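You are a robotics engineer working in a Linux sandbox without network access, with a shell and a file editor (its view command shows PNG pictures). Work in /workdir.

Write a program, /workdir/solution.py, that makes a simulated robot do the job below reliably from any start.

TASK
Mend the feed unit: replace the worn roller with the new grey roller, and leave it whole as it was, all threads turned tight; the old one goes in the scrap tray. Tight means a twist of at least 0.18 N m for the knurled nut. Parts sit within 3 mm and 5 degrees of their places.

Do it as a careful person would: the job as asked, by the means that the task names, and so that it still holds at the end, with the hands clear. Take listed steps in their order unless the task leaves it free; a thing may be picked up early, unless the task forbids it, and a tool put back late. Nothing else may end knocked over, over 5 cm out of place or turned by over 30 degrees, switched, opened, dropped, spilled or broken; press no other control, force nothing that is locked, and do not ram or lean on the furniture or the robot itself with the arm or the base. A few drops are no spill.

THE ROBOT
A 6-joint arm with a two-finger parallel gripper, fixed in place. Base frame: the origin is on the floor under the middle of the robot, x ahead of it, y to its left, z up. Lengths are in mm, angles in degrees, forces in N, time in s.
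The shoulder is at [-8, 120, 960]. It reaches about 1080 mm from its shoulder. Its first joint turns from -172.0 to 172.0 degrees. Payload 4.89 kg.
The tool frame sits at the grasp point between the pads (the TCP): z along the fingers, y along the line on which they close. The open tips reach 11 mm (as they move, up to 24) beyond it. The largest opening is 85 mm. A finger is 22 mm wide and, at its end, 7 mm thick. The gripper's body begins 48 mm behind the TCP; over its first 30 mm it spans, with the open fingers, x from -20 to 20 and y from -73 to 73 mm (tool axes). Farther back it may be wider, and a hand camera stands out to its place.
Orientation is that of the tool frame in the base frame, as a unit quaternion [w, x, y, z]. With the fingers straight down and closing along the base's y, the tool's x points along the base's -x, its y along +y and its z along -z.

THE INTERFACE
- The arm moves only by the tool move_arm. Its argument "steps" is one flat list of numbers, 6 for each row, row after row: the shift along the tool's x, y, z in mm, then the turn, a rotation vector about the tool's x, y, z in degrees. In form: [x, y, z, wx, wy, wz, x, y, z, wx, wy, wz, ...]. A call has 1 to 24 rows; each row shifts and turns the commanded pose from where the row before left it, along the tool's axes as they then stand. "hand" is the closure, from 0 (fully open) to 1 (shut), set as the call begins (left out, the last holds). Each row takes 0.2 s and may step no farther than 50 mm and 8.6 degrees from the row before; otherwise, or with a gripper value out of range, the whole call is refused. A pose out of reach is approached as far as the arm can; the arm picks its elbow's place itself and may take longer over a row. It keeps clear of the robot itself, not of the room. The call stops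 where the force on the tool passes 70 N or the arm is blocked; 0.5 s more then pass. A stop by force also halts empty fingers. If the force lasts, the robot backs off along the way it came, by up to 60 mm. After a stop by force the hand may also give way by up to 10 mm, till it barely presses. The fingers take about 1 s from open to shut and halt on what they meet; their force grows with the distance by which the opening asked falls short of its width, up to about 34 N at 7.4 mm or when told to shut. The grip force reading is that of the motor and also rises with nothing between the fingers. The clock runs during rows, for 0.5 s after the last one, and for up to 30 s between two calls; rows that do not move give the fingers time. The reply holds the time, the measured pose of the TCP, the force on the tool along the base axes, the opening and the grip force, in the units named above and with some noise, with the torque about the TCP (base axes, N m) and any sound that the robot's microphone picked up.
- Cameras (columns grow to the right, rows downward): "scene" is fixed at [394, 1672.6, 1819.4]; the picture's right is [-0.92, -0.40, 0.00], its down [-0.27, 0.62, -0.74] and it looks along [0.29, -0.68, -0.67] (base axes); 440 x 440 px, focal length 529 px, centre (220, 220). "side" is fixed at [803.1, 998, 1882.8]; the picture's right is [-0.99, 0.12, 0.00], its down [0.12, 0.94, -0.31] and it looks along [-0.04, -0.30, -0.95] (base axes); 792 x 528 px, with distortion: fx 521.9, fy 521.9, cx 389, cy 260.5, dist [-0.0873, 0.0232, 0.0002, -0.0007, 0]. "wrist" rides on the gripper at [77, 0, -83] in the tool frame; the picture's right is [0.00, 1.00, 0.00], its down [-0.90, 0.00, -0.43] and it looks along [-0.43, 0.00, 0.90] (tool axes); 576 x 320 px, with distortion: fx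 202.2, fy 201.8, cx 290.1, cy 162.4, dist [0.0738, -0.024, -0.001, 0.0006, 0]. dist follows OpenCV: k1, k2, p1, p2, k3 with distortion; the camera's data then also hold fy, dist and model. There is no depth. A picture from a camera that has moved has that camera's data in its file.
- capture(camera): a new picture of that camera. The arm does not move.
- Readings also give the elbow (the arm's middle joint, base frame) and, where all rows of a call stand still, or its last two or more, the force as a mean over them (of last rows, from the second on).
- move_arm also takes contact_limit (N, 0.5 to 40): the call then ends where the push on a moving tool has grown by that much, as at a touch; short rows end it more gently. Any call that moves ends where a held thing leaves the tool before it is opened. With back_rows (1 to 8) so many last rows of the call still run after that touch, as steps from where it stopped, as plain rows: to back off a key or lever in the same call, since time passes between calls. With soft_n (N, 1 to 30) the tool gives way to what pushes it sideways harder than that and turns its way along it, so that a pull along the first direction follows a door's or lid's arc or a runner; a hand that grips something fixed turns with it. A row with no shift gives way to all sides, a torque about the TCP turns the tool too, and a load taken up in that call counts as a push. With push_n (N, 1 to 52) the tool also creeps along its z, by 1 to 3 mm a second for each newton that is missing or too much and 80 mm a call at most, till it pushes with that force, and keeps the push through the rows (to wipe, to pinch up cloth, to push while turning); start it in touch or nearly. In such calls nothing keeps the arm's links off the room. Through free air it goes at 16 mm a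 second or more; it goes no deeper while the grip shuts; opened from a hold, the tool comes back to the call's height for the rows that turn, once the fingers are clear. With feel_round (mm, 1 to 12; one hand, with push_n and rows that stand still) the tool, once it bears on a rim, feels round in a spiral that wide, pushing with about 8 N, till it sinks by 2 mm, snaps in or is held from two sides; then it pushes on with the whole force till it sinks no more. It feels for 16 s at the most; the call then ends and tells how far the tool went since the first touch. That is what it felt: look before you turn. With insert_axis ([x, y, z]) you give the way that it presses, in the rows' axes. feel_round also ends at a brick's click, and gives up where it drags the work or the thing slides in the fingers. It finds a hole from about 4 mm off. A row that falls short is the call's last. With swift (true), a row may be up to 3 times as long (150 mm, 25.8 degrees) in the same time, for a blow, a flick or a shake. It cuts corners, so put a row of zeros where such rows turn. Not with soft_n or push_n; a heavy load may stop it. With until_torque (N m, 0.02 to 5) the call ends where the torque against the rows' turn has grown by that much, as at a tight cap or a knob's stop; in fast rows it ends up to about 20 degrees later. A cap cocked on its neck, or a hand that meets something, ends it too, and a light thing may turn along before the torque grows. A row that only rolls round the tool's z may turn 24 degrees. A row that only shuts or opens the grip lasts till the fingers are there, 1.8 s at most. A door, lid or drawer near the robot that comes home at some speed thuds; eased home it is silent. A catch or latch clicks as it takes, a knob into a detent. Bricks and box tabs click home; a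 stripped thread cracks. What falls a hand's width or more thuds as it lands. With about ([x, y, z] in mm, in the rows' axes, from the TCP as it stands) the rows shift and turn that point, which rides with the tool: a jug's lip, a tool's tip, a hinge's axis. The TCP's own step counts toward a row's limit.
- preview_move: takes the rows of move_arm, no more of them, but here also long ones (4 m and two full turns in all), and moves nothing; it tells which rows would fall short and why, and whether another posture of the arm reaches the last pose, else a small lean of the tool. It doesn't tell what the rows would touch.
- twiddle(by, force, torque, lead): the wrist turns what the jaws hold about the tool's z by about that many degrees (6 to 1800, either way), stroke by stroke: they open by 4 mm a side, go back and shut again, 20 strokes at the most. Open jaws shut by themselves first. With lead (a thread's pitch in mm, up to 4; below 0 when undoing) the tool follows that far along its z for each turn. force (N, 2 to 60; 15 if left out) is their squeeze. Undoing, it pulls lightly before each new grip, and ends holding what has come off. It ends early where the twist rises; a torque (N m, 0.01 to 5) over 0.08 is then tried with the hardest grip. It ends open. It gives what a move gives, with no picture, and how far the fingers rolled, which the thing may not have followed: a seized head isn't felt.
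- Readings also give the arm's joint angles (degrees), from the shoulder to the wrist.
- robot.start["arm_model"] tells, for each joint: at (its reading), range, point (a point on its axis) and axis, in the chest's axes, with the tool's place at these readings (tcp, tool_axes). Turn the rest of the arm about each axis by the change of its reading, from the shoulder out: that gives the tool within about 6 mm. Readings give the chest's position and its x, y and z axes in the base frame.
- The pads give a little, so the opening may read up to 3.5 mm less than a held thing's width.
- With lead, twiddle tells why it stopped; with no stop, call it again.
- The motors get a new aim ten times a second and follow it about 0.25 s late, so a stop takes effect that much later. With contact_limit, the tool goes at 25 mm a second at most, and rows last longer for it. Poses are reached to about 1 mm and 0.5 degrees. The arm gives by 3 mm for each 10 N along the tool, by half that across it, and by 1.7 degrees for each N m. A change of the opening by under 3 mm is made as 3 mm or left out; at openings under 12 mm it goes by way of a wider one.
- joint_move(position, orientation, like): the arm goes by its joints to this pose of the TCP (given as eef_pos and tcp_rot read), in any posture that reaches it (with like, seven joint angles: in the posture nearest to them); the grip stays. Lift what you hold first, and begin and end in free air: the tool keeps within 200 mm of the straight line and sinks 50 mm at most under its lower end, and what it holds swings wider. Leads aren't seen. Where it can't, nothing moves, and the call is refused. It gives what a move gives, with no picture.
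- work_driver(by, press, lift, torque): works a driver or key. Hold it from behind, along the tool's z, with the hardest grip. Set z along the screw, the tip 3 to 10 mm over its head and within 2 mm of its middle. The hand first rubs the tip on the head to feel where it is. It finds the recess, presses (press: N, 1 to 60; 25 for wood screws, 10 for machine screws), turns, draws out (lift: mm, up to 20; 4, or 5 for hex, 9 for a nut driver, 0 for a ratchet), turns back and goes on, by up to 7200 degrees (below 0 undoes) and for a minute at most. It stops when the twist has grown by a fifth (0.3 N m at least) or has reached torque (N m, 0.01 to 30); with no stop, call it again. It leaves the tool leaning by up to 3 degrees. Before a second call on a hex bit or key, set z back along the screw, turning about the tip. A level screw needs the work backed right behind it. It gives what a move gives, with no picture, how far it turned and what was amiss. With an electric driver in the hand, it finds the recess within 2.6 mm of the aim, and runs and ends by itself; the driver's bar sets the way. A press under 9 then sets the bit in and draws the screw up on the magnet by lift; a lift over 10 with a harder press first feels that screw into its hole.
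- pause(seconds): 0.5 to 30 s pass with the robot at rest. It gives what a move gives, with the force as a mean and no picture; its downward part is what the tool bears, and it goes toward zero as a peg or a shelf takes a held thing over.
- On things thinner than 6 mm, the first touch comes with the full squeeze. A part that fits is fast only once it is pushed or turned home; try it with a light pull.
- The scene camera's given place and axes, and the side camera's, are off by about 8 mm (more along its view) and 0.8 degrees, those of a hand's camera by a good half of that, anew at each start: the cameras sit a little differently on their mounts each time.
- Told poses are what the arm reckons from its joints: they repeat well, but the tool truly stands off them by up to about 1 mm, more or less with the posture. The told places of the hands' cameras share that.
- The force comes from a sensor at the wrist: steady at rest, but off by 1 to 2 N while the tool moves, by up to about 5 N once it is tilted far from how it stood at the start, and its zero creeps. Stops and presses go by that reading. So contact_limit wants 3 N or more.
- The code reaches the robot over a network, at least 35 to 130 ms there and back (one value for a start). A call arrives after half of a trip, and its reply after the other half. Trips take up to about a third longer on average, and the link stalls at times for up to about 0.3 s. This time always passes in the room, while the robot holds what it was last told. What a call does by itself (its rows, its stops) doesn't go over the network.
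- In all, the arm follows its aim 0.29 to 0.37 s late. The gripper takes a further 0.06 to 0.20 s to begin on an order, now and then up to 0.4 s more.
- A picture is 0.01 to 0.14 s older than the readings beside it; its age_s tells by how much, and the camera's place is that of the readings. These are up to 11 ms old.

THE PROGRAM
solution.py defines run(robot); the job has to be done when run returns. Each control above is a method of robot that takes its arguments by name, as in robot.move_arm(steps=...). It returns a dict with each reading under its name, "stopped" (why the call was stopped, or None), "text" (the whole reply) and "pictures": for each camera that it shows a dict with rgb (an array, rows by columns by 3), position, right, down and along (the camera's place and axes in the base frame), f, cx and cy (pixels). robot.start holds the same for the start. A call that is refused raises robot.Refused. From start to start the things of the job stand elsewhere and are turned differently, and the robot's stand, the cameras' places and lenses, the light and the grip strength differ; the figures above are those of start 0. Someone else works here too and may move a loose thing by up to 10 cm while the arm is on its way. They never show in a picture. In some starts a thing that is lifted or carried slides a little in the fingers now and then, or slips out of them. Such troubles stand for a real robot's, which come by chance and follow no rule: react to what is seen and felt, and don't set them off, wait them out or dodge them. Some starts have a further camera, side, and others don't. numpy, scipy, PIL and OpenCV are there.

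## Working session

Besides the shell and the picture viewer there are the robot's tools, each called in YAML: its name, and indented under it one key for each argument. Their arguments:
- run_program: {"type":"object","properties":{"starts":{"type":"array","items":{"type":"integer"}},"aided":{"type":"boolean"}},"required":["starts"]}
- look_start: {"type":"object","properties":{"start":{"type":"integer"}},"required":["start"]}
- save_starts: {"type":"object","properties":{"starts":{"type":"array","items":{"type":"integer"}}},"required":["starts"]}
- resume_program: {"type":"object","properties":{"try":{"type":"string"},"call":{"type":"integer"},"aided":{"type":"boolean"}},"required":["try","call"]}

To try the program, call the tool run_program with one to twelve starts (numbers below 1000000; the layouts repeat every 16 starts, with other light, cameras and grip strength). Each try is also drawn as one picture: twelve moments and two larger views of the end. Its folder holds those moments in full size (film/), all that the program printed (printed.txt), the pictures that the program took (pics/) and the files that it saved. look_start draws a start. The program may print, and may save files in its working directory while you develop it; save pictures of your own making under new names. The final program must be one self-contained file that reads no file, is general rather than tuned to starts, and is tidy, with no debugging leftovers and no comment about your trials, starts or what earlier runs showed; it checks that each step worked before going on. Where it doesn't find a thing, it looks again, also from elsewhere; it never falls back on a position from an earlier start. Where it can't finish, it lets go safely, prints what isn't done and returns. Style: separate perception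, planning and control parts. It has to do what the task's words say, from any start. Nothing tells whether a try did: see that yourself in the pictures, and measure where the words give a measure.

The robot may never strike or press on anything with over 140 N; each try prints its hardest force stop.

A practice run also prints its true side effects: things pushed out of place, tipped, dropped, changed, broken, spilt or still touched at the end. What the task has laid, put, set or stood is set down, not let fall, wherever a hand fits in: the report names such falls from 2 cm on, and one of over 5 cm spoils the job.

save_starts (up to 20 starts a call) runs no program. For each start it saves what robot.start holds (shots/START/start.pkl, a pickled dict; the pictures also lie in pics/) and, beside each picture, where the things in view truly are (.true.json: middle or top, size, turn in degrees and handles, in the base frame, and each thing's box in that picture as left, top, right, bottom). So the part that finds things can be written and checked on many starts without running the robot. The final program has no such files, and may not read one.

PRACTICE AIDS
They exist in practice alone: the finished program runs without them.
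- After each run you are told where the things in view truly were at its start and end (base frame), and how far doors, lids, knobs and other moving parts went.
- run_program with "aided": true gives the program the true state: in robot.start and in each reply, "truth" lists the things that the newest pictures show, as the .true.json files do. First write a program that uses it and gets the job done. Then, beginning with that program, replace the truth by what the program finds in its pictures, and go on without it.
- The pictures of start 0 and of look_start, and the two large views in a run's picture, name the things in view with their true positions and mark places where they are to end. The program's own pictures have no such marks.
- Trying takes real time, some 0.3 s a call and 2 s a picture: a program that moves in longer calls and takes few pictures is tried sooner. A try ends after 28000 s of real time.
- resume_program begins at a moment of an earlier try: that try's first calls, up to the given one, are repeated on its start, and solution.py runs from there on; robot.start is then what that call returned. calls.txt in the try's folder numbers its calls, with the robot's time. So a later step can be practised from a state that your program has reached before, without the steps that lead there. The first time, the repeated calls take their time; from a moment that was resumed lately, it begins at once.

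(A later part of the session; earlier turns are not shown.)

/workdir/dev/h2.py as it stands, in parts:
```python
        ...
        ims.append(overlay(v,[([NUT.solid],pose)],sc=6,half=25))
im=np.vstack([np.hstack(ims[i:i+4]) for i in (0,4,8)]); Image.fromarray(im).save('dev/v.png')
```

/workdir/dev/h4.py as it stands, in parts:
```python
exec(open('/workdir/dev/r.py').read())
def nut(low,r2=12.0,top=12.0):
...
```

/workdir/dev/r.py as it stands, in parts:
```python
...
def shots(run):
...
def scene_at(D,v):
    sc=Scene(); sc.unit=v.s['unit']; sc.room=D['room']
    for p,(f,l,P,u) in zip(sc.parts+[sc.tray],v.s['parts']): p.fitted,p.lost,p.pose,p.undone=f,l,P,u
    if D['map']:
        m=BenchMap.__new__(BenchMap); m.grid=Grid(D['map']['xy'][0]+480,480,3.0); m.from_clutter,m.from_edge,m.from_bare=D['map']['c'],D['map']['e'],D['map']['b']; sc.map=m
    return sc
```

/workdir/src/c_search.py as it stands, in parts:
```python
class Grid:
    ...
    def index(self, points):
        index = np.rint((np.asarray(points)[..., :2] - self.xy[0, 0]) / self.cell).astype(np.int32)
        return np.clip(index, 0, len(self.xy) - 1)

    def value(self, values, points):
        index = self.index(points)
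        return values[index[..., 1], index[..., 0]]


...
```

run_program:
  starts: [33,34,35,41,42,44,46,47]
  aided: true

```text
start 33: the program ran to its end; ended at 1452 s after 882 calls; force stops 0; side effects: none; picture: runs/016_start33/film.png
truly, at the start (base frame, mm): feed unit middle [486.0, 500.0, 831.0], turned -12.0 degrees; drive gear middle [486.0, 500.0, 807.0], turned -12.0 degrees; grey roller middle [606.0, 444.0, 800.0], turned 124.0 degrees; bridge plate middle [486.0, 500.0, 869.0], turned -12.0 degrees; knurled nut middle [435.0, 511.0, 881.0], turned -12.0 degrees; knurled nut middle [537.0, 489.0, 881.0], turned -12.0 degrees; worn roller middle [486.0, 500.0, 832.0], turned -12.0 degrees; scrap top [720.0, 290.0, 784.0], turned -35.0 degrees
truly, at the end (base frame, mm): feed unit middle [486.0, 500.0, 831.0], turned -12.0 degrees; drive gear middle [486.0, 500.0, 807.0], turned -12.0 degrees; grey roller middle [606.0, 444.0, 800.0], turned 124.0 degrees; brass bush middle [522.0, 668.0, 786.0], turned -7.0 degrees; bridge plate middle [643.0, 549.0, 784.0], turned -15.0 degrees; knurled nut middle [462.0, 619.0, 787.0], turned 172.0 degrees; knurled nut middle [547.0, 595.0, 787.0], turned 164.0 degrees; worn roller middle [649.0, 355.0, 800.0], turned -80.0 degrees; scrap top [720.0, 290.0, 784.0], turned -35.0 degrees; bench brush middle [984.0, 244.0, 798.0], turned -45.0 degrees; scrap tray middle [720.0, 290.0, 794.0], turned -35.0 degrees
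truly, parts that move: foot lift lever turns from 0 (shut) to 60 (open) degrees: -0 at the start, -0 to -0 on the way, -0 at the end; brown leather turns from 0 (shut) to 80 (open) degrees: 0.6 at the start, -0 to 0.6 on the way, 0.6 at the end; brown leather turns from 0 (shut) to 80 (open) degrees: 0.6 at the start, 0.6 to 0.6 on the way, 0.6 at the end; thickness dial turns from -60 (shut) to 120 (open) degrees: 0 at the start, 0 to 0 on the way, 0 at the end; presser foot slides from 0 (shut) to 8 (open) mm: 0.4 at the start, 0.4 to 0.4 on the way, 0.4 at the end; small knurled knob turns from -180 (shut) to 180 (open) degrees: 0 at the start, 0 to 0 on the way, 0 at the end; brown leather turns from 0 (shut) to 80 (open) degrees: -0.5 at the start, -0.5 to -0.5 on the way, -0.5 at the end; skiver switch turns from 9 (shut) to -9 (open) degrees: 9 at the start, 9 to 9 on the way, 9 at the end
Trying again: something lies on the unit
Trying again: something lies on the unit
Trying again: something lies on the unit
Trying again: something lies on the unit
Trying again: something lies on the unit
Trying again: something lies on the unit
Trying again: something lies on the unit
Trying again: something lies on the unit
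Trying again: something lies on the unit
Trying again: something lies on the unit
Trying again: something lies on the unit
Trying again: something lies on the unit
Trying again: something lies on the unit
Trying again: something lies on the unit
Trying again: something lies on the unit
Trying again: dropped on purpose
Stopped, since the worn roller was not found. Not done: the worn roller is not in the tray; the grey roller is not fitted; the brass bush is not fitted; the bridge plate is not fitted; the knurled nut is not fitted; the knurled nut is not fitted.
sim 1452 real 1497 cpu 289 calls 882

start 34: the program ran to its end; ended at 702 s after 392 calls; force stops 0; side effects: none; picture: runs/016_start34/film.png
truly, at the start (base frame, mm): feed unit middle [606.0, 581.0, 831.0], turned -48.0 degrees; drive gear middle [606.0, 581.0, 807.0], turned -48.0 degrees; grey roller middle [727.0, 600.0, 800.0], turned 108.0 degrees; bridge plate middle [606.0, 581.0, 869.0], turned -48.0 degrees; knurled nut middle [571.0, 619.0, 881.0], turned -48.0 degrees; knurled nut middle [641.0, 542.0, 881.0], turned -48.0 degrees; worn roller middle [606.0, 581.0, 832.0], turned -48.0 degrees; scrap top [833.0, 364.0, 784.0], turned -15.0 degrees
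truly, at the end (base frame, mm): feed unit middle [606.0, 581.0, 831.0], turned -48.0 degrees; drive gear middle [606.0, 581.0, 807.0], turned -48.0 degrees; grey roller middle [606.0, 581.0, 832.0], turned 130.0 degrees; bridge plate middle [606.0, 581.0, 869.0], turned -48.0 degrees; knurled nut middle [582.0, 725.0, 787.0], turned 137.0 degrees; knurled nut middle [635.0, 446.0, 793.0], turned 142.0 degrees; worn roller middle [832.0, 366.0, 804.0], turned -103.0 degrees; scrap top [833.0, 364.0, 784.0], turned -15.0 degrees; skiver switch middle [958.0, 572.0, 831.0], turned to 9.0 degrees (shut 9.0, open -9.0); scrap tray middle [833.0, 364.0, 794.0], turned -15.0 degrees; speed dial middle [993.0, 535.0, 834.0], turned to -45.0 degrees (shut -45.0, open 45.0); chestnut leather offcut middle [884.0, 672.0, 781.0], turned -95.0 degrees; spindle feed knob middle [857.0, 780.0, 808.0], turned to 0.0 degrees (shut -180.0, open 180.0); wide knurled knob middle [820.0, 823.0, 813.0], turned to 0.0 degrees (shut -180.0, open 180.0); foot lift lever middle [789.0, 940.0, 1037.0], turned to -0.0 degrees (shut 0.0, open 60.0); brown leather middle [749.0, 919.0, 879.0], turned to 0.6 degrees (shut 0.0, open 80.0)
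truly, parts that move: foot lift lever turns from 0 (shut) to 60 (open) degrees: -0 at the start, -0 to -0 on the way, -0 at the end; spindle feed knob turns from -180 (shut) to 180 (open) degrees: 0 at the start, 0 to 0 on the way, 0 at the end; wide knurled knob turns from -180 (shut) to 180 (open) degrees: 0 at the start, 0 to 0 on the way, 0 at the end; skiver switch turns from 9 (shut) to -9 (open) degrees: 9 at the start, 9 to 9 on the way, 9 at the end; speed dial turns from -45 (shut) to 45 (open) degrees: -45 at the start, -45 to -45 on the way, -45 at the end; small knurled knob turns from -180 (shut) to 180 (open) degrees: 0 at the start, 0 to 0 on the way, 0 at the end; hand wheel turns from 0 (shut) to 360 (open) degrees: 0 at the start, 0 to 0 on the way, 0 at the end; brown leather turns from 0 (shut) to 80 (open) degrees: 0.6 at the start, -0 to 0.6 on the way, 0.6 at the end
Trying again: dropped on purpose
Trying again: dropped on purpose
Trying again: dropped on purpose
Trying again: the knurled nut is not where it was
Trying again: dropped on purpose
Stopped, since the knurled nut is out of reach. Not done: the knurled nut is not fitted; the knurled nut is not fitted.
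sim 702 real 851 cpu 104 calls 392

start 35: the program ran to its end; ended at 934 s after 569 calls; force stops 0; side effects: none; picture: runs/016_start35/film.png
truly, at the start (base frame, mm): feed unit middle [573.0, 498.0, 831.0], turned -77.0 degrees; drive gear middle [573.0, 498.0, 807.0], turned -77.0 degrees; grey roller middle [686.0, 390.0, 800.0], turned 124.0 degrees; brass bush middle [573.0, 498.0, 858.0], turned -77.0 degrees; bridge plate middle [573.0, 498.0, 869.0], turned -77.0 degrees; knurled nut middle [562.0, 549.0, 881.0], turned -77.0 degrees; knurled nut middle [585.0, 448.0, 881.0], turned -77.0 degrees; worn roller middle [573.0, 498.0, 832.0], turned -77.0 degrees; scrap top [742.0, 254.0, 784.0], turned -81.0 degrees; feed unit leaflet middle [256.0, 732.0, 913.0], turned -49.0 degrees
truly, at the end (base frame, mm): feed unit middle [573.0, 498.0, 831.0], turned -77.0 degrees; drive gear middle [573.0, 498.0, 807.0], turned -77.0 degrees; grey roller middle [573.0, 498.0, 832.0], turned 166.0 degrees; brass bush middle [573.0, 498.0, 858.0], turned 23.0 degrees; bridge plate middle [573.0, 498.0, 869.0], turned -77.0 degrees; knurled nut middle [561.0, 549.0, 881.0], turned 38.0 degrees; knurled nut middle [585.0, 447.0, 881.0], turned 151.0 degrees; worn roller middle [739.0, 249.0, 804.0], turned -132.0 degrees; scrap top [742.0, 254.0, 784.0], turned -81.0 degrees; scrap tray middle [742.0, 254.0, 794.0], turned -81.0 degrees; skiver switch middle [923.0, 395.0, 831.0], turned to 9.0 degrees (shut 9.0, open -9.0); speed dial middle [957.0, 358.0, 834.0], turned to -45.0 degrees (shut -45.0, open 45.0); chestnut leather offcut middle [848.0, 495.0, 781.0], turned -95.0 degrees; bench brush middle [1055.0, 174.0, 798.0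], turned -45.0 degrees; spindle feed knob middle [822.0, 603.0, 808.0], turned to -0.0 degrees (shut -180.0, open 180.0); burnishing wheel middle [1123.0, 334.0, 875.0], turned to 0.0 degrees (shut 0.0, open 360.0)
truly, parts that move: foot lift lever turns from 0 (shut) to 60 (open) degrees: -0 at the start, -0 to -0 on the way, -0 at the end; brown leather turns from 0 (shut) to 80 (open) degrees: 0.6 at the start, 0.6 to 0.6 on the way, 0.6 at the end; thickness dial turns from -60 (shut) to 120 (open) degrees: 0 at the start, 0 to 0 on the way, 0 at the end; presser foot slides from 0 (shut) to 8 (open) mm: 0.4 at the start, 0.4 to 0.4 on the way, 0.4 at the end; small knurled knob turns from -180 (shut) to 180 (open) degrees: 0 at the start, 0 to 0 on the way, 0 at the end; brown leather turns from 0 (shut) to 80 (open) degrees: -0.5 at the start, -0.5 to -0.5 on the way, -0.5 at the end; brown leather turns from 0 (shut) to 80 (open) degrees: 0.6 at the start, 0.6 to 0.6 on the way, 0.6 at the end; wide knurled knob turns from -180 (shut) to 180 (open) degrees: 0 at the start, 0 to 0 on the way, 0 at the end
Trying again: dropped on purpose
Trying again: dropped on purpose
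Trying again: the brass bush is not where it was
Trying again: dropped on purpose
Trying again: dropped on purpose
Done: the grey roller is in, both nuts are tight and the worn roller is in the tray.
sim 934 real 1243 cpu 56 calls 569

start 41: the program ran to its end; ended at 475 s after 240 calls; force stops 0; side effects: none; picture: runs/016_start41/film.png
truly, at the start (base frame, mm): feed unit middle [702.0, 474.0, 831.0], turned -115.0 degrees; drive gear middle [702.0, 474.0, 807.0], turned -115.0 degrees; grey roller middle [753.0, 381.0, 800.0], turned 131.0 degrees; brass bush middle [702.0, 474.0, 858.0], turned -115.0 degrees; bridge plate middle [702.0, 474.0, 869.0], turned -115.0 degrees; knurled nut middle [724.0, 521.0, 881.0], turned -115.0 degrees; knurled nut middle [680.0, 427.0, 881.0], turned -115.0 degrees; worn roller middle [702.0, 474.0, 832.0], turned -115.0 degrees; scrap top [822.0, 244.0, 784.0], turned -71.0 degrees; feed unit leaflet middle [342.0, 684.0, 913.0], turned -46.0 degrees
truly, at the end (base frame, mm): feed unit middle [702.0, 474.0, 831.0], turned -115.0 degrees; drive gear middle [702.0, 474.0, 807.0], turned -115.0 degrees; grey roller middle [753.0, 381.0, 800.0], turned 131.0 degrees; bridge plate middle [702.0, 474.0, 869.0], turned -115.0 degrees; knurled nut middle [576.0, 449.0, 793.0], turned 93.0 degrees; knurled nut middle [608.0, 522.0, 787.0], turned 72.0 degrees; worn roller middle [702.0, 474.0, 832.0], turned -115.0 degrees; scrap top [822.0, 244.0, 784.0], turned -71.0 degrees; scrap tray middle [822.0, 244.0, 794.0], turned -71.0 degrees; skiver switch middle [958.0, 360.0, 831.0], turned to 9.0 degrees (shut 9.0, open -9.0); speed dial middle [993.0, 322.0, 834.0], turned to -45.0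 degrees (shut -45.0, open 45.0); chestnut leather offcut middle [884.0, 460.0, 781.0], turned -95.0 degrees
truly, parts that move: foot lift lever turns from 0 (shut) to 60 (open) degrees: -0 at the start, -0 to -0 on the way, -0 at the end; thickness dial turns from -60 (shut) to 120 (open) degrees: 0 at the start, 0 to 0 on the way, 0 at the end; brown leather turns from 0 (shut) to 80 (open) degrees: 0.6 at the start, 0.6 to 0.6 on the way, 0.6 at the end; presser foot slides from 0 (shut) to 8 (open) mm: 0.4 at the start, 0.4 to 0.4 on the way, 0.4 at the end; small knurled knob turns from -180 (shut) to 180 (open) degrees: 0 at the start, 0 to 0 on the way, 0 at the end; brown leather turns from 0 (shut) to 80 (open) degrees: -0.5 at the start, -0.5 to -0.5 on the way, -0.5 at the end; wide knurled knob turns from -180 (shut) to 180 (open) degrees: 0 at the start, 0 to 0 on the way, 0 at the end; brown leather turns from 0 (shut) to 80 (open) degrees: 0.6 at the start, -0 to 0.6 on the way, 0.6 at the end
Trying again: dropped on purpose
Trying again: dropped on purpose
Stopped, since the knurled nut was not found. Not done: the worn roller is not in the tray; the grey roller is not fitted; the knurled nut is not fitted; the knurled nut is not fitted.
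sim 475 real 633 cpu 76 calls 240

start 42: the program ran to its end; ended at 640 s after 397 calls; force stops 1, the hardest at 70 N; side effects: none; picture: runs/016_start42/film.png
truly, at the start (base frame, mm): feed unit middle [635.0, 582.0, 831.0], turned -26.0 degrees; drive gear middle [635.0, 582.0, 807.0], turned -26.0 degrees; grey roller middle [769.0, 475.0, 800.0], turned 119.0 degrees; brass bush middle [635.0, 582.0, 858.0], turned -26.0 degrees; bridge plate middle [635.0, 582.0, 869.0], turned -26.0 degrees; knurled nut middle [589.0, 605.0, 881.0], turned -26.0 degrees; knurled nut middle [682.0, 559.0, 881.0], turned -26.0 degrees; worn roller middle [635.0, 582.0, 832.0], turned -26.0 degrees; scrap top [803.0, 333.0, 784.0], turned -55.0 degrees
truly, at the end (base frame, mm): feed unit middle [635.0, 583.0, 831.0], turned -28.0 degrees; drive gear middle [635.0, 584.0, 807.0], turned -28.0 degrees; grey roller middle [635.0, 584.0, 832.0], turned 172.0 degrees; brass bush middle [635.0, 584.0, 858.0], turned -117.0 degrees; bridge plate middle [589.0, 538.0, 784.0], turned -32.0 degrees; knurled nut middle [631.0, 476.0, 787.0], turned 149.0 degrees; knurled nut middle [726.0, 412.0, 787.0], turned 160.0 degrees; worn roller middle [803.0, 330.0, 804.0], turned 23.0 degrees; scrap top [803.0, 333.0, 784.0], turned -55.0 degrees; tan leather offcut middle [711.0, 753.0, 781.0], turned -15.0 degrees; chestnut trial strip middle [626.0, 803.0, 781.0], turned -49.0 degrees; brown leather middle [784.0, 813.0, 879.0], turned to 0.6 degrees (shut 0.0, open 80.0); small knurled knob middle [789.0, 795.0, 839.0], turned to 0.0 degrees (shut -180.0, open 180.0); scrap tray middle [803.0, 333.0, 794.0], turned -55.0 degrees; brown leather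 middle [521.0, 843.0, 784.0], turned to -0.0 degrees (shut 0.0, open 80.0); roller tilt knob middle [732.0, 836.0, 829.0], turned to 0.0 degrees (shut -180.0, open 180.0)
truly, parts that move: foot lift lever turns from 0 (shut) to 60 (open) degrees: -0 at the start, -0 to -0 on the way, -0 at the end; brown leather turns from 0 (shut) to 80 (open) degrees: 0.6 at the start, 0.6 to 0.6 on the way, 0.6 at the end; thickness dial turns from -60 (shut) to 120 (open) degrees: 0 at the start, 0 to 0 on the way, 0 at the end; small knurled knob turns from -180 (shut) to 180 (open) degrees: 0 at the start, 0 to 0 on the way, 0 at the end; presser foot slides from 0 (shut) to 8 (open) mm: 0.4 at the start, 0.4 to 0.4 on the way, 0.4 at the end; brown leather turns from 0 (shut) to 80 (open) degrees: -0.5 at the start, -0.5 to -0.5 on the way, -0.5 at the end; brown leather turns from 0 (shut) to 80 (open) degrees: 0.6 at the start, -0 to 0.6 on the way, -0 at the end; wide knurled knob turns from -180 (shut) to 180 (open) degrees: 0 at the start, 0 to 0 on the way, 0 at the end
Trying again: dropped on purpose
Trying again: dropped on purpose
Trying again: it slipped out of the fingers
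Trying again: dropped on purpose
Trying again: it slipped out of the fingers
Trying again: the fingers met something on the way down
Trying again: the fingers met something on the way down
Trying again: the fingers met something on the way down
Trying again: the fingers met something on the way down
Trying again: the fingers met something on the way down
Trying again: the hand didn't get to its place
Trying again: the fingers met something on the way down
Trying again: the fingers met something on the way down
Trying again: the fingers met something on the way down
Trying again: the fingers met something on the way down
Trying again: the fingers met something on the way down
Trying again: the fingers met something on the way down
Stopped, since too much went wrong, last: the fingers met something on the way down. Not done: the bridge plate is not fitted; the knurled nut is not fitted; the knurled nut is not fitted.
sim 640 real 835 cpu 43 calls 397

start 44: the program ran to its end; ended at 505 s after 270 calls; force stops 0; side effects: none; picture: runs/016_start44/film.png
truly, at the start (base frame, mm): feed unit middle [616.0, 624.0, 831.0], turned -39.0 degrees; drive gear middle [616.0, 624.0, 807.0], turned -39.0 degrees; grey roller middle [692.0, 497.0, 800.0], turned 138.0 degrees; brass bush middle [616.0, 624.0, 858.0], turned -39.0 degrees; bridge plate middle [616.0, 624.0, 869.0], turned -39.0 degrees; knurled nut middle [575.0, 657.0, 881.0], turned -39.0 degrees; knurled nut middle [656.0, 592.0, 881.0], turned -39.0 degrees; worn roller middle [616.0, 624.0, 832.0], turned -39.0 degrees; scrap top [831.0, 320.0, 784.0], turned -25.0 degrees; feed unit leaflet middle [309.0, 827.0, 913.0], turned -40.0 degrees
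truly, at the end (base frame, mm): feed unit middle [616.0, 624.0, 831.0], turned -39.0 degrees; drive gear middle [616.0, 624.0, 807.0], turned -39.0 degrees; grey roller middle [678.0, 519.0, 800.0], turned 153.0 degrees; brass bush middle [748.0, 565.0, 786.0], turned -44.0 degrees; bridge plate middle [676.0, 450.0, 784.0], turned -59.0 degrees; knurled nut middle [520.0, 564.0, 787.0], turned 85.0 degrees; knurled nut middle [580.0, 516.0, 787.0], turned 134.0 degrees; worn roller middle [829.0, 321.0, 804.0], turned -74.0 degrees; scrap top [831.0, 320.0, 784.0], turned -25.0 degrees; scrap tray middle [831.0, 320.0, 794.0], turned -25.0 degrees; speed dial middle [993.0, 464.0, 834.0], turned to -45.0 degrees (shut -45.0, open 45.0); skiver switch middle [958.0, 501.0, 831.0], turned to 9.0 degrees (shut 9.0, open -9.0); bench brush middle [1090.0, 280.0, 798.0], turned -45.0 degrees
truly, parts that move: foot lift lever turns from 0 (shut) to 60 (open) degrees: -0 at the start, -0 to -0 on the way, -0 at the end; brown leather turns from 0 (shut) to 80 (open) degrees: 0.6 at the start, 0.6 to 0.6 on the way, 0.6 at the end; thickness dial turns from -60 (shut) to 120 (open) degrees: 0 at the start, 0 to 0 on the way, 0 at the end; small knurled knob turns from -180 (shut) to 180 (open) degrees: 0 at the start, 0 to 0 on the way, 0 at the end; presser foot slides from 0 (shut) to 8 (open) mm: 0.4 at the start, 0.4 to 0.4 on the way, 0.4 at the end; brown leather turns from 0 (shut) to 80 (open) degrees: -0.5 at the start, -0.5 to -0.5 on the way, -0.5 at the end; brown leather turns from 0 (shut) to 80 (open) degrees: 0.6 at the start, -0 to 0.6 on the way, 0.6 at the end; wide knurled knob turns from -180 (shut) to 180 (open) degrees: 0 at the start, 0 to 0 on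 the way, 0 at the end
Trying again: dropped on purpose
Trying again: dropped on purpose
Stopped, since the grey roller was not found. Not done: the grey roller is not fitted; the brass bush is not fitted; the bridge plate is not fitted; the knurled nut is not fitted; the knurled nut is not fitted.
sim 505 real 641 cpu 48 calls 270

start 46: the program ran to its end; ended at 569 s after 324 calls; force stops 0; side effects: none; picture: runs/016_start46/film.png
truly, at the start (base frame, mm): feed unit middle [648.0, 502.0, 831.0], turned -57.0 degrees; drive gear middle [648.0, 502.0, 807.0], turned -57.0 degrees; grey roller middle [737.0, 564.0, 800.0], turned 153.0 degrees; brass bush middle [648.0, 502.0, 858.0], turned -57.0 degrees; bridge plate middle [648.0, 502.0, 869.0], turned -57.0 degrees; knurled nut middle [619.0, 545.0, 881.0], turned -57.0 degrees; knurled nut middle [676.0, 458.0, 881.0], turned -57.0 degrees; worn roller middle [648.0, 502.0, 832.0], turned -57.0 degrees; scrap top [810.0, 430.0, 784.0], turned -39.0 degrees; scrap tray middle [810.0, 430.0, 794.0], turned -39.0 degrees
truly, at the end (base frame, mm): feed unit middle [647.0, 503.0, 831.0], turned -57.0 degrees; drive gear middle [647.0, 503.0, 807.0], turned -57.0 degrees; grey roller middle [648.0, 503.0, 832.0], turned 174.0 degrees; brass bush middle [614.0, 505.0, 808.0], turned -16.0 degrees; bridge plate middle [659.0, 646.0, 784.0], turned -60.0 degrees; knurled nut middle [575.0, 622.0, 787.0], turned 119.0 degrees; knurled nut middle [532.0, 549.0, 787.0], turned 134.0 degrees; worn roller middle [807.0, 428.0, 804.0], turned -102.0 degrees; scrap top [810.0, 430.0, 784.0], turned -39.0 degrees; scrap tray middle [810.0, 430.0, 794.0], turned -39.0 degrees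; chestnut leather offcut middle [884.0, 672.0, 781.0], turned -95.0 degrees; skiver switch middle [958.0, 572.0, 831.0], turned to 9.0 degrees (shut 9.0, open -9.0); spindle feed knob middle [857.0, 780.0, 808.0], turned to 0.0 degrees (shut -180.0, open 180.0); speed dial middle [993.0, 535.0, 834.0], turned to -45.0 degrees (shut -45.0, open 45.0); wide knurled knob middle [820.0, 823.0, 813.0], turned to 0.0 degrees (shut -180.0, open 180.0); small knurled knob middle [754.0, 901.0, 839.0], turned to 0.0 degrees (shut -180.0, open 180.0)
truly, parts that move: skiver switch turns from 9 (shut) to -9 (open) degrees: 9 at the start, 9 to 9 on the way, 9 at the end; speed dial turns from -45 (shut) to 45 (open) degrees: -45 at the start, -45 to -45 on the way, -45 at the end; spindle feed knob turns from -180 (shut) to 180 (open) degrees: 0 at the start, 0 to 0 on the way, 0 at the end; wide knurled knob turns from -180 (shut) to 180 (open) degrees: 0 at the start, 0 to 0 on the way, 0 at the end; small knurled knob turns from -180 (shut) to 180 (open) degrees: 0 at the start, 0 to 0 on the way, 0 at the end; brown leather turns from 0 (shut) to 80 (open) degrees: 0.6 at the start, 0.6 to 0.6 on the way, 0.6 at the end; roller tilt knob turns from -180 (shut) to 180 (open) degrees: 0 at the start, 0 to 0 on the way, 0 at the end; burnisher switch turns from 9 (shut) to -9 (open) degrees: 9 at the start, 9 to 9 on the way, 9 at the end
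Trying again: dropped on purpose
Trying again: dropped on purpose
Trying again: the hand didn't get to its place
Trying again: the fingers met something on the way down
Trying again: the hand didn't get to its place
Trying again: the hand didn't get to its place
Trying again: the fingers met something on the way down
Trying again: the hand didn't get to its place
Trying again: the hand didn't get to its place
Trying again: the hand didn't get to its place
Trying again: the hand didn't get to its place
Trying again: the hand didn't get to its place
Trying again: the hand didn't get to its place
Trying again: the hand didn't get to its place
Trying again: the hand didn't get to its place
Trying again: the hand didn't get to its place
Trying again: the hand didn't get to its place
Stopped, since too much went wrong, last: the hand didn't get to its place. Not done: the brass bush is not fitted; the bridge plate is not fitted; the knurled nut is not fitted; the knurled nut is not fitted.
sim 569 real 731 cpu 34 calls 324

start 47: the program ran to its end; ended at 1065 s after 593 calls; force stops 0; side effects: none; picture: runs/016_start47/film.png
truly, at the start (base frame, mm): feed unit middle [635.0, 507.0, 831.0], turned -63.0 degrees; drive gear middle [635.0, 507.0, 807.0], turned -63.0 degrees; grey roller middle [725.0, 405.0, 800.0], turned 130.0 degrees; brass bush middle [635.0, 507.0, 858.0], turned -63.0 degrees; bridge plate middle [635.0, 507.0, 869.0], turned -63.0 degrees; knurled nut middle [611.0, 553.0, 881.0], turned -63.0 degrees; knurled nut middle [658.0, 461.0, 881.0], turned -63.0 degrees; worn roller middle [635.0, 507.0, 832.0], turned -63.0 degrees; scrap top [772.0, 271.0, 784.0], turned -58.0 degrees
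truly, at the end (base frame, mm): feed unit middle [635.0, 507.0, 831.0], turned -63.0 degrees; drive gear middle [635.0, 507.0, 807.0], turned -63.0 degrees; grey roller middle [635.0, 507.0, 832.0], turned 117.0 degrees; bridge plate middle [635.0, 507.0, 869.0], turned -63.0 degrees; knurled nut middle [611.0, 553.0, 881.0], turned 112.0 degrees; knurled nut middle [658.0, 461.0, 881.0], turned -179.0 degrees; worn roller middle [770.0, 272.0, 804.0], turned -153.0 degrees; scrap top [772.0, 271.0, 784.0], turned -58.0 degrees; scrap tray middle [772.0, 271.0, 794.0], turned -58.0 degrees; skiver switch middle [922.0, 395.0, 831.0], turned to 9.0 degrees (shut 9.0, open -9.0); speed dial middle [957.0, 358.0, 834.0], turned to -45.0 degrees (shut -45.0, open 45.0); chestnut leather offcut middle [848.0, 495.0, 781.0], turned -95.0 degrees; bench brush middle [1055.0, 174.0, 798.0], turned -45.0 degrees; burnishing wheel middle [1122.0, 334.0, 875.0], turned to 0.0 degrees (shut 0.0, open 360.0); spindle feed knob middle [822.0, 603.0, 808.0], turned to 0.0 degrees (shut -180.0, open 180.0); hand wheel middle [1004.0, 552.0, 846.0], turned to 0.0 degrees (shut 0.0, open 360.0)
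truly, parts that move: foot lift lever turns from 0 (shut) to 60 (open) degrees: -0 at the start, -0 to -0 on the way, -0 at the end; thickness dial turns from -60 (shut) to 120 (open) degrees: 0 at the start, 0 to 0 on the way, 0 at the end; brown leather turns from 0 (shut) to 80 (open) degrees: 0.6 at the start, 0.6 to 0.6 on the way, 0.6 at the end; presser foot slides from 0 (shut) to 8 (open) mm: 0.4 at the start, 0.4 to 0.4 on the way, 0.4 at the end; small knurled knob turns from -180 (shut) to 180 (open) degrees: 0 at the start, 0 to 0 on the way, 0 at the end; brown leather turns from 0 (shut) to 80 (open) degrees: -0.5 at the start, -0.5 to -0.5 on the way, -0.5 at the end; brown leather turns from 0 (shut) to 80 (open) degrees: 0.6 at the start, -0 to 0.6 on the way, 0.6 at the end; wide knurled knob turns from -180 (shut) to 180 (open) degrees: 0 at the start, 0 to 0 on the way, 0 at the end
Trying again: dropped on purpose
Trying again: dropped on purpose
Trying again: dropped on purpose
Trying again: dropped on purpose
Trying again: dropped on purpose
Trying again: the knurled nut is not where it was
Trying again: dropped on purpose
Done: the grey roller is in, both nuts are tight and the worn roller is in the tray.
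sim 1064 real 1333 cpu 95 calls 593
```

```bash
cd /workdir; grep -n 'calibrate\|hand.: 1.0\|contact_limit.: 4.0' runs/016_start33/log.txt | head -8 | cut -c1-220; echo; for r in runs/015_* runs/016_*; do echo $r $(grep 'calibrate' $r/log.txt | head -2 | tail -1 | cut -c15-170); done; grep '!\|candidates\|is_seated' runs/016_start33/log.txt | grep -v 'lies on' | cut -c1-250
```

```text
20:  26   30.8   = calibrate  [485.7 500.4 765.2 y167.6 t0.0] [-4.0, -7.43, -3.24, -0.4, -0.06, 0.1] err [ -0.3   0.4 -14.8] yaw -12.0 tilt 0 0.58/599 0.25/578 0.18/660 0.25/613 0.18/620 0.63/2616 cpu 1.7
30:  34   49.0   = calibrate  [486.0 500.1 767.2 y167.8 t0.0] [-5.3, -8.33, -3.82, -0.59, 0.11, 0.06] err [ -0.    0.1 -12.8] yaw -12.0 tilt 0 0.65/3402 cpu 1.2
34:  36   55.3    . 1 {'hand': 1.0} [435.3, 511.6, 924.4] y42 t0.1 F [0.1, 0.1, -0.2] Mz 0.0 o 0.0 
35:  37   57.5    . 14 {'contact_limit': 4.0} [435.3, 511.2, 912.2] y42 t0.1 F [0.1, -0.1, 0.3] Mz 0.0 o 0.0 S 8: contact; the commanded pose now lies on the row's line,
62:  67   93.7   = calibrate  [485.7 500.5 765.9 y167.7 t0.0] [-3.71, -7.64, -4.17, -0.46, -0.08, 0.08] err [ -0.3   0.5 -14.1] yaw -12.0 tilt 0 0.58/602 0.24/577 0.18/661 0.24/613 0.20/630 0.63/2632 cpu 1.5
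72:  75  111.5   = calibrate  [485.9 500.0 765.2 y167.8 t0.0] [-5.39, -9.17, -1.92, -0.56, 0.15, -0.01] err [ -0.1  -0.  -14.8] yaw -12.0 tilt 0 0.64/3404 cpu 1.1
76:  77  117.5    . 1 {'hand': 1.0} [435.5, 511.5, 922.2] y42 t0.3 F [0.1, -0.2, -0.5] Mz -0.02 o 0.0 
77:  78  119.5    . 14 {'contact_limit': 4.0} [435.2, 511.5, 912.0] y42 t0.3 F [-0.1, -0.4, 0.6] Mz -0.01 o 0.0 S 7: contact; the commanded pose now lies on the row's line,

runs/015_start23 = calibrate [837.8 -194.7 777.1 y126.1 t0.0] [0.82, 0.73, 0.66, -0.17, 0.6, -0.41] err [-0.2 0.3 -2.9] yaw -54.0 tilt 0 0.63/3399 cpu 1.2
runs/015_start24 = calibrate [674.5 607.5 776.2 y31.4 t0.0] [-5.09, -1.31, 0.2, -0.46, 0.69, 0.02] err [-0.5 -0.5 -3.8] yaw 31.0 tilt 0 0.59/3351 cpu 1.2
runs/015_start27 = calibrate [678.5 587.1 785.8 y94.6 t0.0] [-0.15, 2.37, 1.0, 0.01, 0.38, -0.07] err [ 0.5 -0.9 5.8] yaw -85.0 tilt 0 0.59/3460 cpu 1.1
runs/015_start29 = calibrate [635.1 649.7 779.3 y177.9 t0.0] [1.31, 1.05, -0.4, -0.04, -0.15, 0.19] err [ 2.1 -1.3 -0.7] yaw -2.0 tilt 0 0.65/3533 cpu 1.2
runs/015_start32 = calibrate [579.3 524.1 775.1 y131.0 t0.0] [1.43, 3.27, -1.14, -0.1, 0.38, -0.54] err [-1.7 1.1 -4.9] yaw -49.0 tilt 0 0.61/3308 cpu 1.2
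runs/015_start36 = calibrate [593.5 498.8 782.4 y149.1 t0.0] [-0.69, 2.01, 1.98, -0.32, 0.19, 0.07] err [ 0.5 -1.2 2.4] yaw -31.0 tilt 0 0.63/3365 cpu 1.2
runs/016_start33 = calibrate [486.0 500.1 767.2 y167.8 t0.0] [-5.3, -8.33, -3.82, -0.59, 0.11, 0.06] err [ -0. 0.1 -12.8] yaw -12.0 tilt 0 0.65/3402 cpu 1.2
runs/016_start34 = calibrate [605.9 580.6 781.2 y132.1 t0.0] [-2.49, 2.63, 1.4, 0.05, -0.54, 0.09] err [-0.1 -0.4 1.2] yaw -48.0 tilt 0 0.62/3385 cpu 1.2
runs/016_start35 = calibrate [573.0 497.9 783.3 y103.1 t0.0] [0.44, 2.15, 0.66, -0.4, -0.03, 0.53] err [-0. -0.1 3.3] yaw -77.0 tilt 0 0.56/3328 cpu 1.1
runs/016_start41 = calibrate [702.0 474.4 771.1 y64.8 t0.0] [3.19, -7.82, -3.39, -0.43, 0.48, -0.32] err [-0. 0.4 -8.9] yaw -115.0 tilt 0 0.62/3343 cpu 1.2
runs/016_start42 = calibrate [634.8 581.9 776.4 y153.7 t0.0] [-3.94, -2.01, -0.44, 0.1, 0.24, 0.67] err [-0.2 -0.1 -3.6] yaw -26.0 tilt 0 0.62/3489 cpu 1.1
runs/016_start44 = calibrate [616.3 624.1 785.4 y141.1 t0.0] [-1.4, 4.38, 2.07, 0.41, -0.52, -0.13] err [0.3 0.1 5.4] yaw -39.0 tilt 0 0.56/3426 cpu 1.2
runs/016_start46 = calibrate [647.3 502.2 783.3 y123.1 t0.0] [-1.77, 2.36, 1.76, -0.45, -0.15, -0.2] err [-0.7 0.2 3.3] yaw -57.0 tilt 0 0.63/3364 cpu 1.3
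runs/016_start47 = calibrate [634.1 507.7 779.3 y117.3 t0.0] [-2.64, -2.53, -2.02, 0.07, -0.24, -0.02] err [-0.9 0.7 -0.7] yaw -63.0 tilt 0 0.55/3314 cpu 1.1
 654 1005.4   = candidates scrap tray [('0.65', '[721.5 288.0 794.0 y145.3 t0.0]', '')]  cpu 0.8
 654 1005.4   = candidates grey roller []  cpu 2.9
 661 1020.9   = candidates grey roller []  cpu 2.9
 667 1032.4   = candidates grey roller []  cpu 3.6
 673 1045.4   = candidates grey roller [('0.77', '[605.4 444.0 800.0 y0.0 t0.0]', 'err [-0.6  0.   0. ] yaw 124.0 tilt 0')]  cpu 3.5
 839 1361.8   !! DROP worn roller [645.9 355.6 849.5 y105.4 t0.3] 39 58
 841 1365.0   ! scrap Mishap('dropped on purpose')
 850 1379.2   = is_seated worn roller False err [-163.2  144.9   32. ] yaw -80.0 tilt 0 0.14/215 cpu 0.0
 850 1379.2   = candidates worn roller []  cpu 1.6
 856 1389.4   = is_seated worn roller False err [-163.1  144.9   32. ] yaw -80.0 tilt 0 0.14/215 cpu 0.0
 856 1389.4   = candidates worn roller []  cpu 2.5
 862 1401.7   = is_seated worn roller False err [-163.2  145.1   32. ] yaw -80.0 tilt 0 0.11/425 cpu 0.1
 862 1401.7   = candidates worn roller []  cpu 3.3
 868 1414.3   = is_seated worn roller False err [-163.1  145.1   32. ] yaw -80.0 tilt 0 0.11/486 cpu 0.1
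 868 1414.3   = candidates worn roller []  cpu 3.0
 874 1426.9   = is_seated worn roller False err [-163.2  145.1   32. ] yaw -80.0 tilt 0 0.11/617 cpu 0.1
 874 1426.9   = candidates worn roller []  cpu 2.9
 880 1441.0   = is_seated worn roller False err [-163.2  145.1   32. ] yaw -80.0 tilt 0 0.10/617 cpu 0.1
 880 1441.0   = candidates worn roller []  cpu 2.3
 880 1441.0   ! search GiveUp('the worn roller was not found')
```

```bash
cd /workdir && for s in 34 35 41 42 44 46 47; do echo == $s; grep 'DROP\|candidates\|track [a-z].*False\|! pick\|! search\|! set_down' runs/016_start$s/log.txt | sed 's/cpu.*//; s/  */ /g' | cut -c1-230 | head -22; done
```

```text
== 34
 39 57.6 = candidates scrap tray [('0.58', '[832.4 365.8 793.9 y164.2 t0.0]', 'err [-0.6 1.8 -0.1] yaw -15.0 tilt 0'), ('0.39', '[823.7 366.5 793.9 y164.8 t0.0]', 'err [-9.3 2.5 -0.1] yaw -15.0 tilt 0')] 
 39 57.6 = candidates grey roller [('0.85', '[727.3 599.5 799.9 y0.0 t0.0]', 'err [ 0.3 -0.5 -0.1] yaw 108.0 tilt 0')] 
 177 313.8 !! DROP bridge plate [748.5 519.4 821.4 y147.1 t0.2] 23 28
 179 317.1 ! set_down Mishap('dropped on purpose')
 188 330.5 = candidates bridge plate [('0.72', '[739.8 501.8 784.4 y156.2 t0.0]', 'err [-0.2 -0.2 0.4] yaw -24.0 tilt 0'), ('0.42', '[787.4 480.8 784.4 y156.1 t0.0]', 'err [ 47.4 -21.2 0.4] yaw -24.0 tilt 0')] 
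 241 415.9 !! DROP brass bush [642.7 624.2 854.0 y165.3 t0.1] 8 20
 252 432.7 = candidates brass bush [('0.77', '[656.4 629.4 785.9 y0.0 t0.0]', 'err [ 0.4 0.4 -0.1] yaw -11.0 tilt 0')] 
 264 449.2 !! DROP brass bush [641.0 614.4 835.4 y32.0 t0.1] 7 21
 275 466.8 = candidates brass bush [('0.80', '[665.3 636.4 785.9 y0.0 t0.0]', 'err [ 0.3 0.4 -0.1] yaw -62.0 tilt 180')] 
 314 514.9 = track knurled nut-1 False [701.8 484.1 786.9 y119.9 t0.0] err [58.8 41.1 -0.1] yaw 142.0 tilt 0 0.01/76 0.01/75 
 314 514.9 ! pick Mishap('the knurled nut is not where it was')
 323 527.8 = candidates knurled nut-1 [('0.62', '[642.8 443.0 786.9 y0.0 t0.0]', 'err [-0.2 0. -0.1] yaw 142.0 tilt 0')] 
 335 548.3 !! DROP knurled nut [642.4 459.7 811.7 y111.3 t0.2] 10 53
 346 565.7 = candidates knurled nut-1 [] 
 352 578.5 = candidates knurled nut-1 [] 
 358 593.0 = candidates knurled nut-1 [('0.55', '[953.2 709.6 792.9 y120.0 t90.0]', 'err [371.2 -15.4 5.9] yaw 137.0 tilt 0'), ('0.45', '[951.8 711.1 792.9 y142.4 t90.0]', 'err [369.8 -13.9 5.9] yaw 137.0 tilt 0'), ('0.41', '[954.
 364 609.2 = candidates knurled nut-1 [] 
 370 623.9 = candidates knurled nut-1 [] 
 376 642.3 = candidates knurled nut-1 [] 
 382 661.9 = candidates knurled nut-1 [('0.47', '[993.5 740.4 792.9 y44.8 t90.0]', 'err [411.5 15.4 5.9] yaw 137.0 tilt 0'), ('0.41', '[978.2 746.8 792.9 y30.0 t90.0]', 'err [396.2 21.8 5.9] yaw 137.0 tilt 0'), ('0.41', '[979.1 74
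 388 682.5 = candidates knurled nut-1 [('0.47', '[993.5 740.4 792.9 y44.8 t90.0]', 'err [411.5 15.4 5.9] yaw 137.0 tilt 0'), ('0.41', '[978.2 746.8 792.9 y30.0 t90.0]', 'err [396.2 21.8 5.9] yaw 137.0 tilt 0'), ('0.41', '[979.1 74
 389 693.9 ! pick GiveUp('the knurled nut is out of reach')
== 35
 39 56.8 = candidates scrap tray [('0.50', '[738.3 249.3 794.3 y98.8 t0.0]', 'err [-3.7 -4.7 0.3] yaw -81.0 tilt 0')] 
 39 56.8 = candidates grey roller [('0.65', '[685.0 389.0 800.3 y0.0 t0.0]', 'err [-1. -1. 0.3] yaw 124.0 tilt 0')] 
 181 306.8 !! DROP bridge plate [584.7 544.2 902.7 y108.3 t0.3] 8 24
 183 309.7 ! set_down Mishap('dropped on purpose')
 192 323.0 = candidates bridge plate [('0.63', '[628.0 565.9 784.8 y118.0 t0.0]', 'err [-1. -1.1 0.8] yaw -62.0 tilt 0')] 
 250 416.2 !! DROP brass bush [596.6 364.9 811.0 y100.2 t0.1] 1 20
 261 432.6 = candidates brass bush [('0.68', '[598.2 371.0 786.3 y0.0 t0.0]', 'err [-0.8 -1. 0.3] yaw -61.0 tilt 0')] 
 264 437.4 = track brass bush False [598.2 371.0 786.3 y0.0 t0.0] err [62.2 -7. 0.3] yaw -60.0 tilt 0 0.01/76 0.01/76 
 264 437.4 ! pick Mishap('the brass bush is not where it was')
 273 450.4 = candidates brass bush [('0.70', '[534.9 377.6 786.3 y0.0 t0.0]', 'err [-1.1 -0.4 0.3] yaw -60.0 tilt 0')] 
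 336 533.6 !! DROP knurled nut [590.9 451.8 905.3 y-73.4 t0.2] 45 49
 347 549.0 = candidates knurled nut-1 [('0.69', '[793.0 561.4 787.3 y0.0 t0.0]', 'err [ 0. -1.6 0.3] yaw -36.0 tilt 0')] 
 448 725.5 !! DROP knurled nut [549.6 545.0 905.5 y130.5 t0.3] 17 20
 459 740.9 = candidates knurled nut1 [('0.50', '[486.0 530.7 787.3 y0.0 t0.0]', 'err [-0. -0.3 0.3] yaw 113.0 tilt 0')] 
 465 755.9 = candidates knurled nut1 [('0.52', '[485.8 529.9 787.3 y0.0 t0.0]', 'err [-0.2 -1.1 0.3] yaw 113.0 tilt 0')] 
== 41
 39 60.3 = candidates scrap tray [('0.57', '[820.3 242.3 794.1 y108.7 t0.0]', 'err [-1.7 -1.7 0.1] yaw -71.0 tilt 0')] 
 39 60.3 = candidates grey roller [('0.81', '[753.2 380.7 800.1 y0.0 t0.0]', 'err [ 0.2 -0.3 0.1] yaw 131.0 tilt 0')] 
 170 310.4 !! DROP knurled nut [723.5 522.4 905.3 y118.7 t0.2] 1 24
 172 313.6 ! set_down Mishap('dropped on purpose')
 197 353.7 !! DROP knurled nut [585.0 457.5 809.1 y120.0 t0.1] 21 24
 199 356.7 ! set_down Mishap('dropped on purpose')
 208 371.5 = candidates knurled nut1 [] 
 214 384.4 = candidates knurled nut1 [] 
 220 401.7 = candidates knurled nut1 [] 
 226 419.8 = candidates knurled nut1 [] 
 232 438.6 = candidates knurled nut1 [] 
 238 458.2 = candidates knurled nut1 [] 
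 238 458.2 ! search GiveUp('the knurled nut was not found')
== 42
 39 54.9 = candidates scrap tray [('0.58', '[802.6 329.9 792.8 y125.6 t0.0]', ''), ('0.36', '[795.8 312.1 792.8 y35.2 t0.0]', '')] 
 39 54.9 = candidates grey roller [('0.78', '[768.7 474.2 798.8 y0.0 t0.0]', 'err [-0.3 -0.8 -1.2] yaw 119.0 tilt 0')] 
 102 167.4 !! DROP knurled nut [678.8 544.0 903.6 y122.3 t0.0] 3 17
 104 170.5 ! set_down Mishap('dropped on purpose')
 113 183.1 = candidates knurled nut-1 [('0.62', '[724.3 412.0 785.8 y0.0 t0.0]', 'err [-1.7 -0. -1.2] yaw 160.0 tilt 0')] 
 176 298.6 !! DROP knurled nut [629.5 475.3 808.7 y134.5 t0.4] 19 22
 178 301.1 ! set_down Mishap('dropped on purpose')
 187 313.9 = candidates knurled nut1 [('0.58', '[630.5 474.7 785.8 y0.0 t0.0]', 'err [-0.5 -1.3 -1.2] yaw 149.0 tilt 0')] 
 226 376.5 !! DROP brass bush [672.6 488.4 829.3 y152.2 t0.2] 15 20
 228 379.4 ! set_down Mishap('dropped on purpose')
 237 391.8 = candidates brass bush [('0.79', '[673.3 484.9 784.8 y0.0 t0.0]', 'err [-0.7 -1.1 -1.2] yaw -49.0 tilt 0')] 
 313 510.0 = candidates bridge plate [('0.66', '[587.9 537.4 783.3 y147.5 t0.0]', 'err [-1.1 -0.6 -0.7] yaw -32.0 tilt 0')] 
 318 518.0 ! pick Mishap('the fingers met something on the way down')
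 325 527.1 ! pick Mishap('the fingers met something on the way down')
 332 535.4 ! pick Mishap('the fingers met something on the way down')
 339 543.5 ! pick Mishap('the fingers met something on the way down')
 346 551.7 ! pick Mishap('the fingers met something on the way down')
 352 559.2 ! pick Mishap("the hand didn't get to its place")
 359 572.6 ! pick Mishap('the fingers met something on the way down')
 366 587.1 ! pick Mishap('the fingers met something on the way down')
 373 600.7 ! pick Mishap('the fingers met something on the way down')
 380 610.2 ! pick Mishap('the fingers met something on the way down')
== 44
 39 61.5 = candidates scrap tray [('0.52', '[829.2 320.5 794.1 y154.8 t0.0]', ''), ('0.52', '[829.6 321.1 794.1 y154.7 t0.0]', '')] 
 39 61.5 = candidates grey roller [('0.72', '[693.1 496.7 800.1 y0.0 t0.0]', 'err [ 1.1 -0.3 0.1] yaw 138.0 tilt 0')] 
 178 329.0 !! DROP bridge plate [674.6 452.0 839.0 y136.3 t0.3] 25 32
 180 332.4 ! set_down Mishap('dropped on purpose')
 189 346.3 = candidates bridge plate [('0.79', '[676.6 450.1 784.6 y121.4 t0.0]', 'err [0.6 0.1 0.6] yaw -59.0 tilt 0'), ('0.46', '[703.7 405.6 784.6 y121.4 t0.0]', 'err [ 27.7 -44.4 0.6] yaw -59.0 tilt 0')] 
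 227 415.3 !! DROP grey roller [683.0 510.9 824.4 y60.5 t0.2] 5 36
 238 433.2 = candidates grey roller [] 
 244 444.5 = candidates grey roller [] 
 250 457.1 = candidates grey roller [] 
 256 468.2 = candidates grey roller [] 
 262 480.2 = candidates grey roller [] 
 268 494.0 = candidates grey roller [] 
 268 494.0 ! search GiveUp('the grey roller was not found')
== 46
 39 60.7 = candidates scrap tray [('0.46', '[807.2 429.1 793.8 y141.1 t0.0]', 'err [-2.8 -0.9 -0.2] yaw -39.0 tilt 0')] 
 39 60.7 = candidates grey roller [('0.80', '[736.5 564.6 799.8 y0.0 t0.0]', 'err [-0.5 0.6 -0.2] yaw 153.0 tilt 0')] 
 103 179.6 !! DROP knurled nut [587.4 602.3 830.5 y119.8 t0.1] 23 27
 105 182.4 ! set_down Mishap('dropped on purpose')
 114 196.1 = candidates knurled nut-1 [('0.59', '[531.5 549.3 786.8 y0.0 t0.0]', 'err [-0.5 0.3 -0.2] yaw 134.0 tilt 0')] 
 200 351.8 !! DROP brass bush [641.6 507.8 895.9 y120.2 t0.1] 2 27
 202 354.7 ! set_down Mishap('dropped on purpose')
 211 367.8 = candidates brass bush [('0.69', '[614.2 503.2 807.8 y0.0 t0.0]', 'err [-0.8 0.2 -0.2] yaw -16.0 tilt 180')] 
 251 432.0 ! pick Mishap("the hand didn't get to its place")
 258 444.9 ! pick Mishap('the fingers met something on the way down')
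 264 454.6 ! pick Mishap("the hand didn't get to its place")
 270 464.2 ! pick Mishap("the hand didn't get to its place")
 277 476.6 ! pick Mishap('the fingers met something on the way down')
 283 485.7 ! pick Mishap("the hand didn't get to its place")
 289 495.4 ! pick Mishap("the hand didn't get to its place")
 293 503.1 ! pick Mishap("the hand didn't get to its place")
 297 511.6 ! pick Mishap("the hand didn't get to its place")
 301 519.8 ! pick Mishap("the hand didn't get to its place")
 305 527.8 ! pick Mishap("the hand didn't get to its place")
 309 536.1 ! pick Mishap("the hand didn't get to its place")
 313 544.2 ! pick Mishap("the hand didn't get to its place")
 317 552.8 ! pick Mishap("the hand didn't get to its place")
== 47
 39 60.2 = candidates scrap tray [('0.48', '[769.1 272.3 793.4 y121.7 t0.0]', 'err [-2.9 1.3 -0.6] yaw -58.0 tilt 0')] 
 39 60.2 = candidates grey roller [('0.69', '[724.8 405.8 799.4 y0.0 t0.0]', 'err [-0.2 0.8 -0.6] yaw 130.0 tilt 0')] 
 102 184.0 !! DROP knurled nut [567.6 451.6 822.5 y119.4 t0.2] 13 18
 104 187.0 ! set_down Mishap('dropped on purpose')
 113 201.1 = candidates knurled nut-1 [('0.52', '[528.0 432.2 786.4 y0.0 t0.0]', 'err [-1. 0.2 -0.6] yaw 112.0 tilt 180')] 
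 119 212.9 = candidates knurled nut-1 [('0.45', '[528.8 432.7 786.4 y0.0 t0.0]', 'err [-0.2 0.7 -0.6] yaw 112.0 tilt 180')] 
 194 360.3 !! DROP bridge plate [619.2 416.1 843.6 y119.2 t0.1] 13 21
 196 363.3 ! set_down Mishap('dropped on purpose')
 205 377.7 = candidates bridge plate [('0.65', '[615.4 411.6 783.9 y124.6 t0.0]', 'err [-0.6 0.6 -0.1] yaw -56.0 tilt 0')] 
 214 395.6 !! DROP brass bush [680.9 507.4 871.6 y125.9 t0.3] 8 20
 216 399.0 ! set_down Mishap('dropped on purpose')
 225 413.4 = candidates brass bush [('0.67', '[706.1 521.0 785.4 y0.0 t0.0]', 'err [ 0.1 -0. -0.6] yaw -67.0 tilt 180')] 
 288 518.5 !! DROP bridge plate [614.8 397.0 805.4 y123.1 t0.2] 3 9
 290 521.5 ! set_down Mishap('dropped on purpose')
 299 536.1 = candidates bridge plate [('0.74', '[613.8 393.7 783.9 y123.0 t0.0]', 'err [-0.2 0.7 -0.1] yaw -57.0 tilt 0')] 
 326 572.0 !! DROP knurled nut [578.6 443.7 830.9 y-61.0 t0.3] 8 20
 337 589.4 = candidates knurled nut-1 [('0.48', '[513.0 412.1 786.4 y0.0 t0.0]', 'err [-1. 0.1 -0.6] yaw 103.0 tilt 180')] 
 343 602.7 = candidates knurled nut-1 [('0.48', '[512.8 412.3 786.4 y0.0 t0.0]', 'err [-1.2 0.3 -0.6] yaw 103.0 tilt 180')] 
 349 616.9 = track knurled nut-1 False [512.9 412.4 786.4 y0.0 t0.0] err [-1.1 0.4 -0.6] yaw 103.0 tilt 180 0.35/95 0.36/95 
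 349 616.9 ! pick Mishap('the knurled nut is not where it was')
 358 630.6 = candidates knurled nut-1 [('0.49', '[512.9 412.5 786.4 y0.0 t0.0]', 'err [-1.1 0.5 -0.6] yaw 103.0 tilt 180')] 
 364 642.6 = candidates knurled nut-1 [('0.45', '[512.8 412.3 786.4 y0.0 t0.0]', 'err [-1.2 0.3 -0.6] yaw 103.0 tilt 180')] 
```

```bash
cd /workdir && grep -B7 "! .*slipped" runs/016_start42/log.txt | grep -v '^--' | grep -v '!' | cut -c1-170 | sed 's/; the comm.*//' ; cat > dev/m1.py <<'EOF'
exec(open('/workdir/dev/r.py').read())
ims=[]
for run,n,xy in (('016_start33',845,(649,355)),('016_start44',233,(678,519))):
    D,V=shots(run); ks=[k for k in V if k>=n][:3]; v=V[ks[1]]; sc=scene_at(D,v)
    b=sc.map.from_bare; im=cv2.cvtColor(np.where(b==0,255,np.where(b<=35,150,40)).astype(np.uint8),cv2.COLOR_GRAY2RGB)
    cv2.circle(im,tuple(int(x) for x in sc.map.grid.index(np.array(xy))),5,(255,0,0),1)
    print(run,ks,sc.map.grid.value(b,np.array(xy,float)))
    ims.append(np.hstack([v.rgb,im[::-1][:320]]))
Image.fromarray(np.vstack(ims)).save('dev/v.png')
EOF
python dev/m1.py
```

```text
 204  342.7     > descend 
 205  345.3      . 9 {'contact_limit': 5.0} [633.6, 581.5, 876.9] y-20 t0.3 F [0.8, 0.2, 0.9] Mz 0.0 o 33.4 
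 206  346.1      . 1  [634.6, 581.7, 876.9] y-20 t0.3 F [0.4, 0.0, 0.9] Mz 0.0 o 33.4 
 207  347.4    . 1 {'hand': 1.0} [634.6, 581.7, 877.1] y-20 t0.3 F [0.3, 0.0, 1.0] Mz 0.0 o 21.7 
 208  347.4    = grip brass bush was [0.3 -0.0 20.3 y0.0 t0.1] now [0.3 -0.0 20.3 y0.0 t0.1] err [-1.6 -0.1 -1.2] yaw -27.0 tilt 0 0.34/67
 208  347.4    > lift 
 209  349.1     . 11 {'contact_limit': 9.0} [634.4, 581.8, 902.2] y-20 t0.3 F [0.7, 0.1, 0.1] Mz -0.03 o 0.0 S 7: the held thing left the tool
 302  493.1     = grip bridge plate was [0.3 0.0 21.0 y0.0 t0.1] now [0.3 -0.0 21.0 y-0.0 t0.1] err [-0.9 -0.8 -0.7] yaw -59.0 tilt 0 0.72/200
 302  493.1     > lift 
 303  495.1      . 7 {'contact_limit': 9.0} [550.5, 498.3, 828.8] y-60 t0.1 F [0.5, 0.4, -2.5] Mz -0.03 o 23.9 
 303  495.1   > put_on bridge plate
 303  495.1    > hover_over 
 303  495.1     > travel 
 304  497.2      . 12 {'swift': False} [605.1, 551.6, 899.6] y-38 t0.1 F [0.6, 0.3, 0.4] Mz -0.03 o 0.0 S 8: the held thing left the tool
016_start33 [846, 848, 850] 0.0
016_start44 [234, 236, 238] 0.0
```

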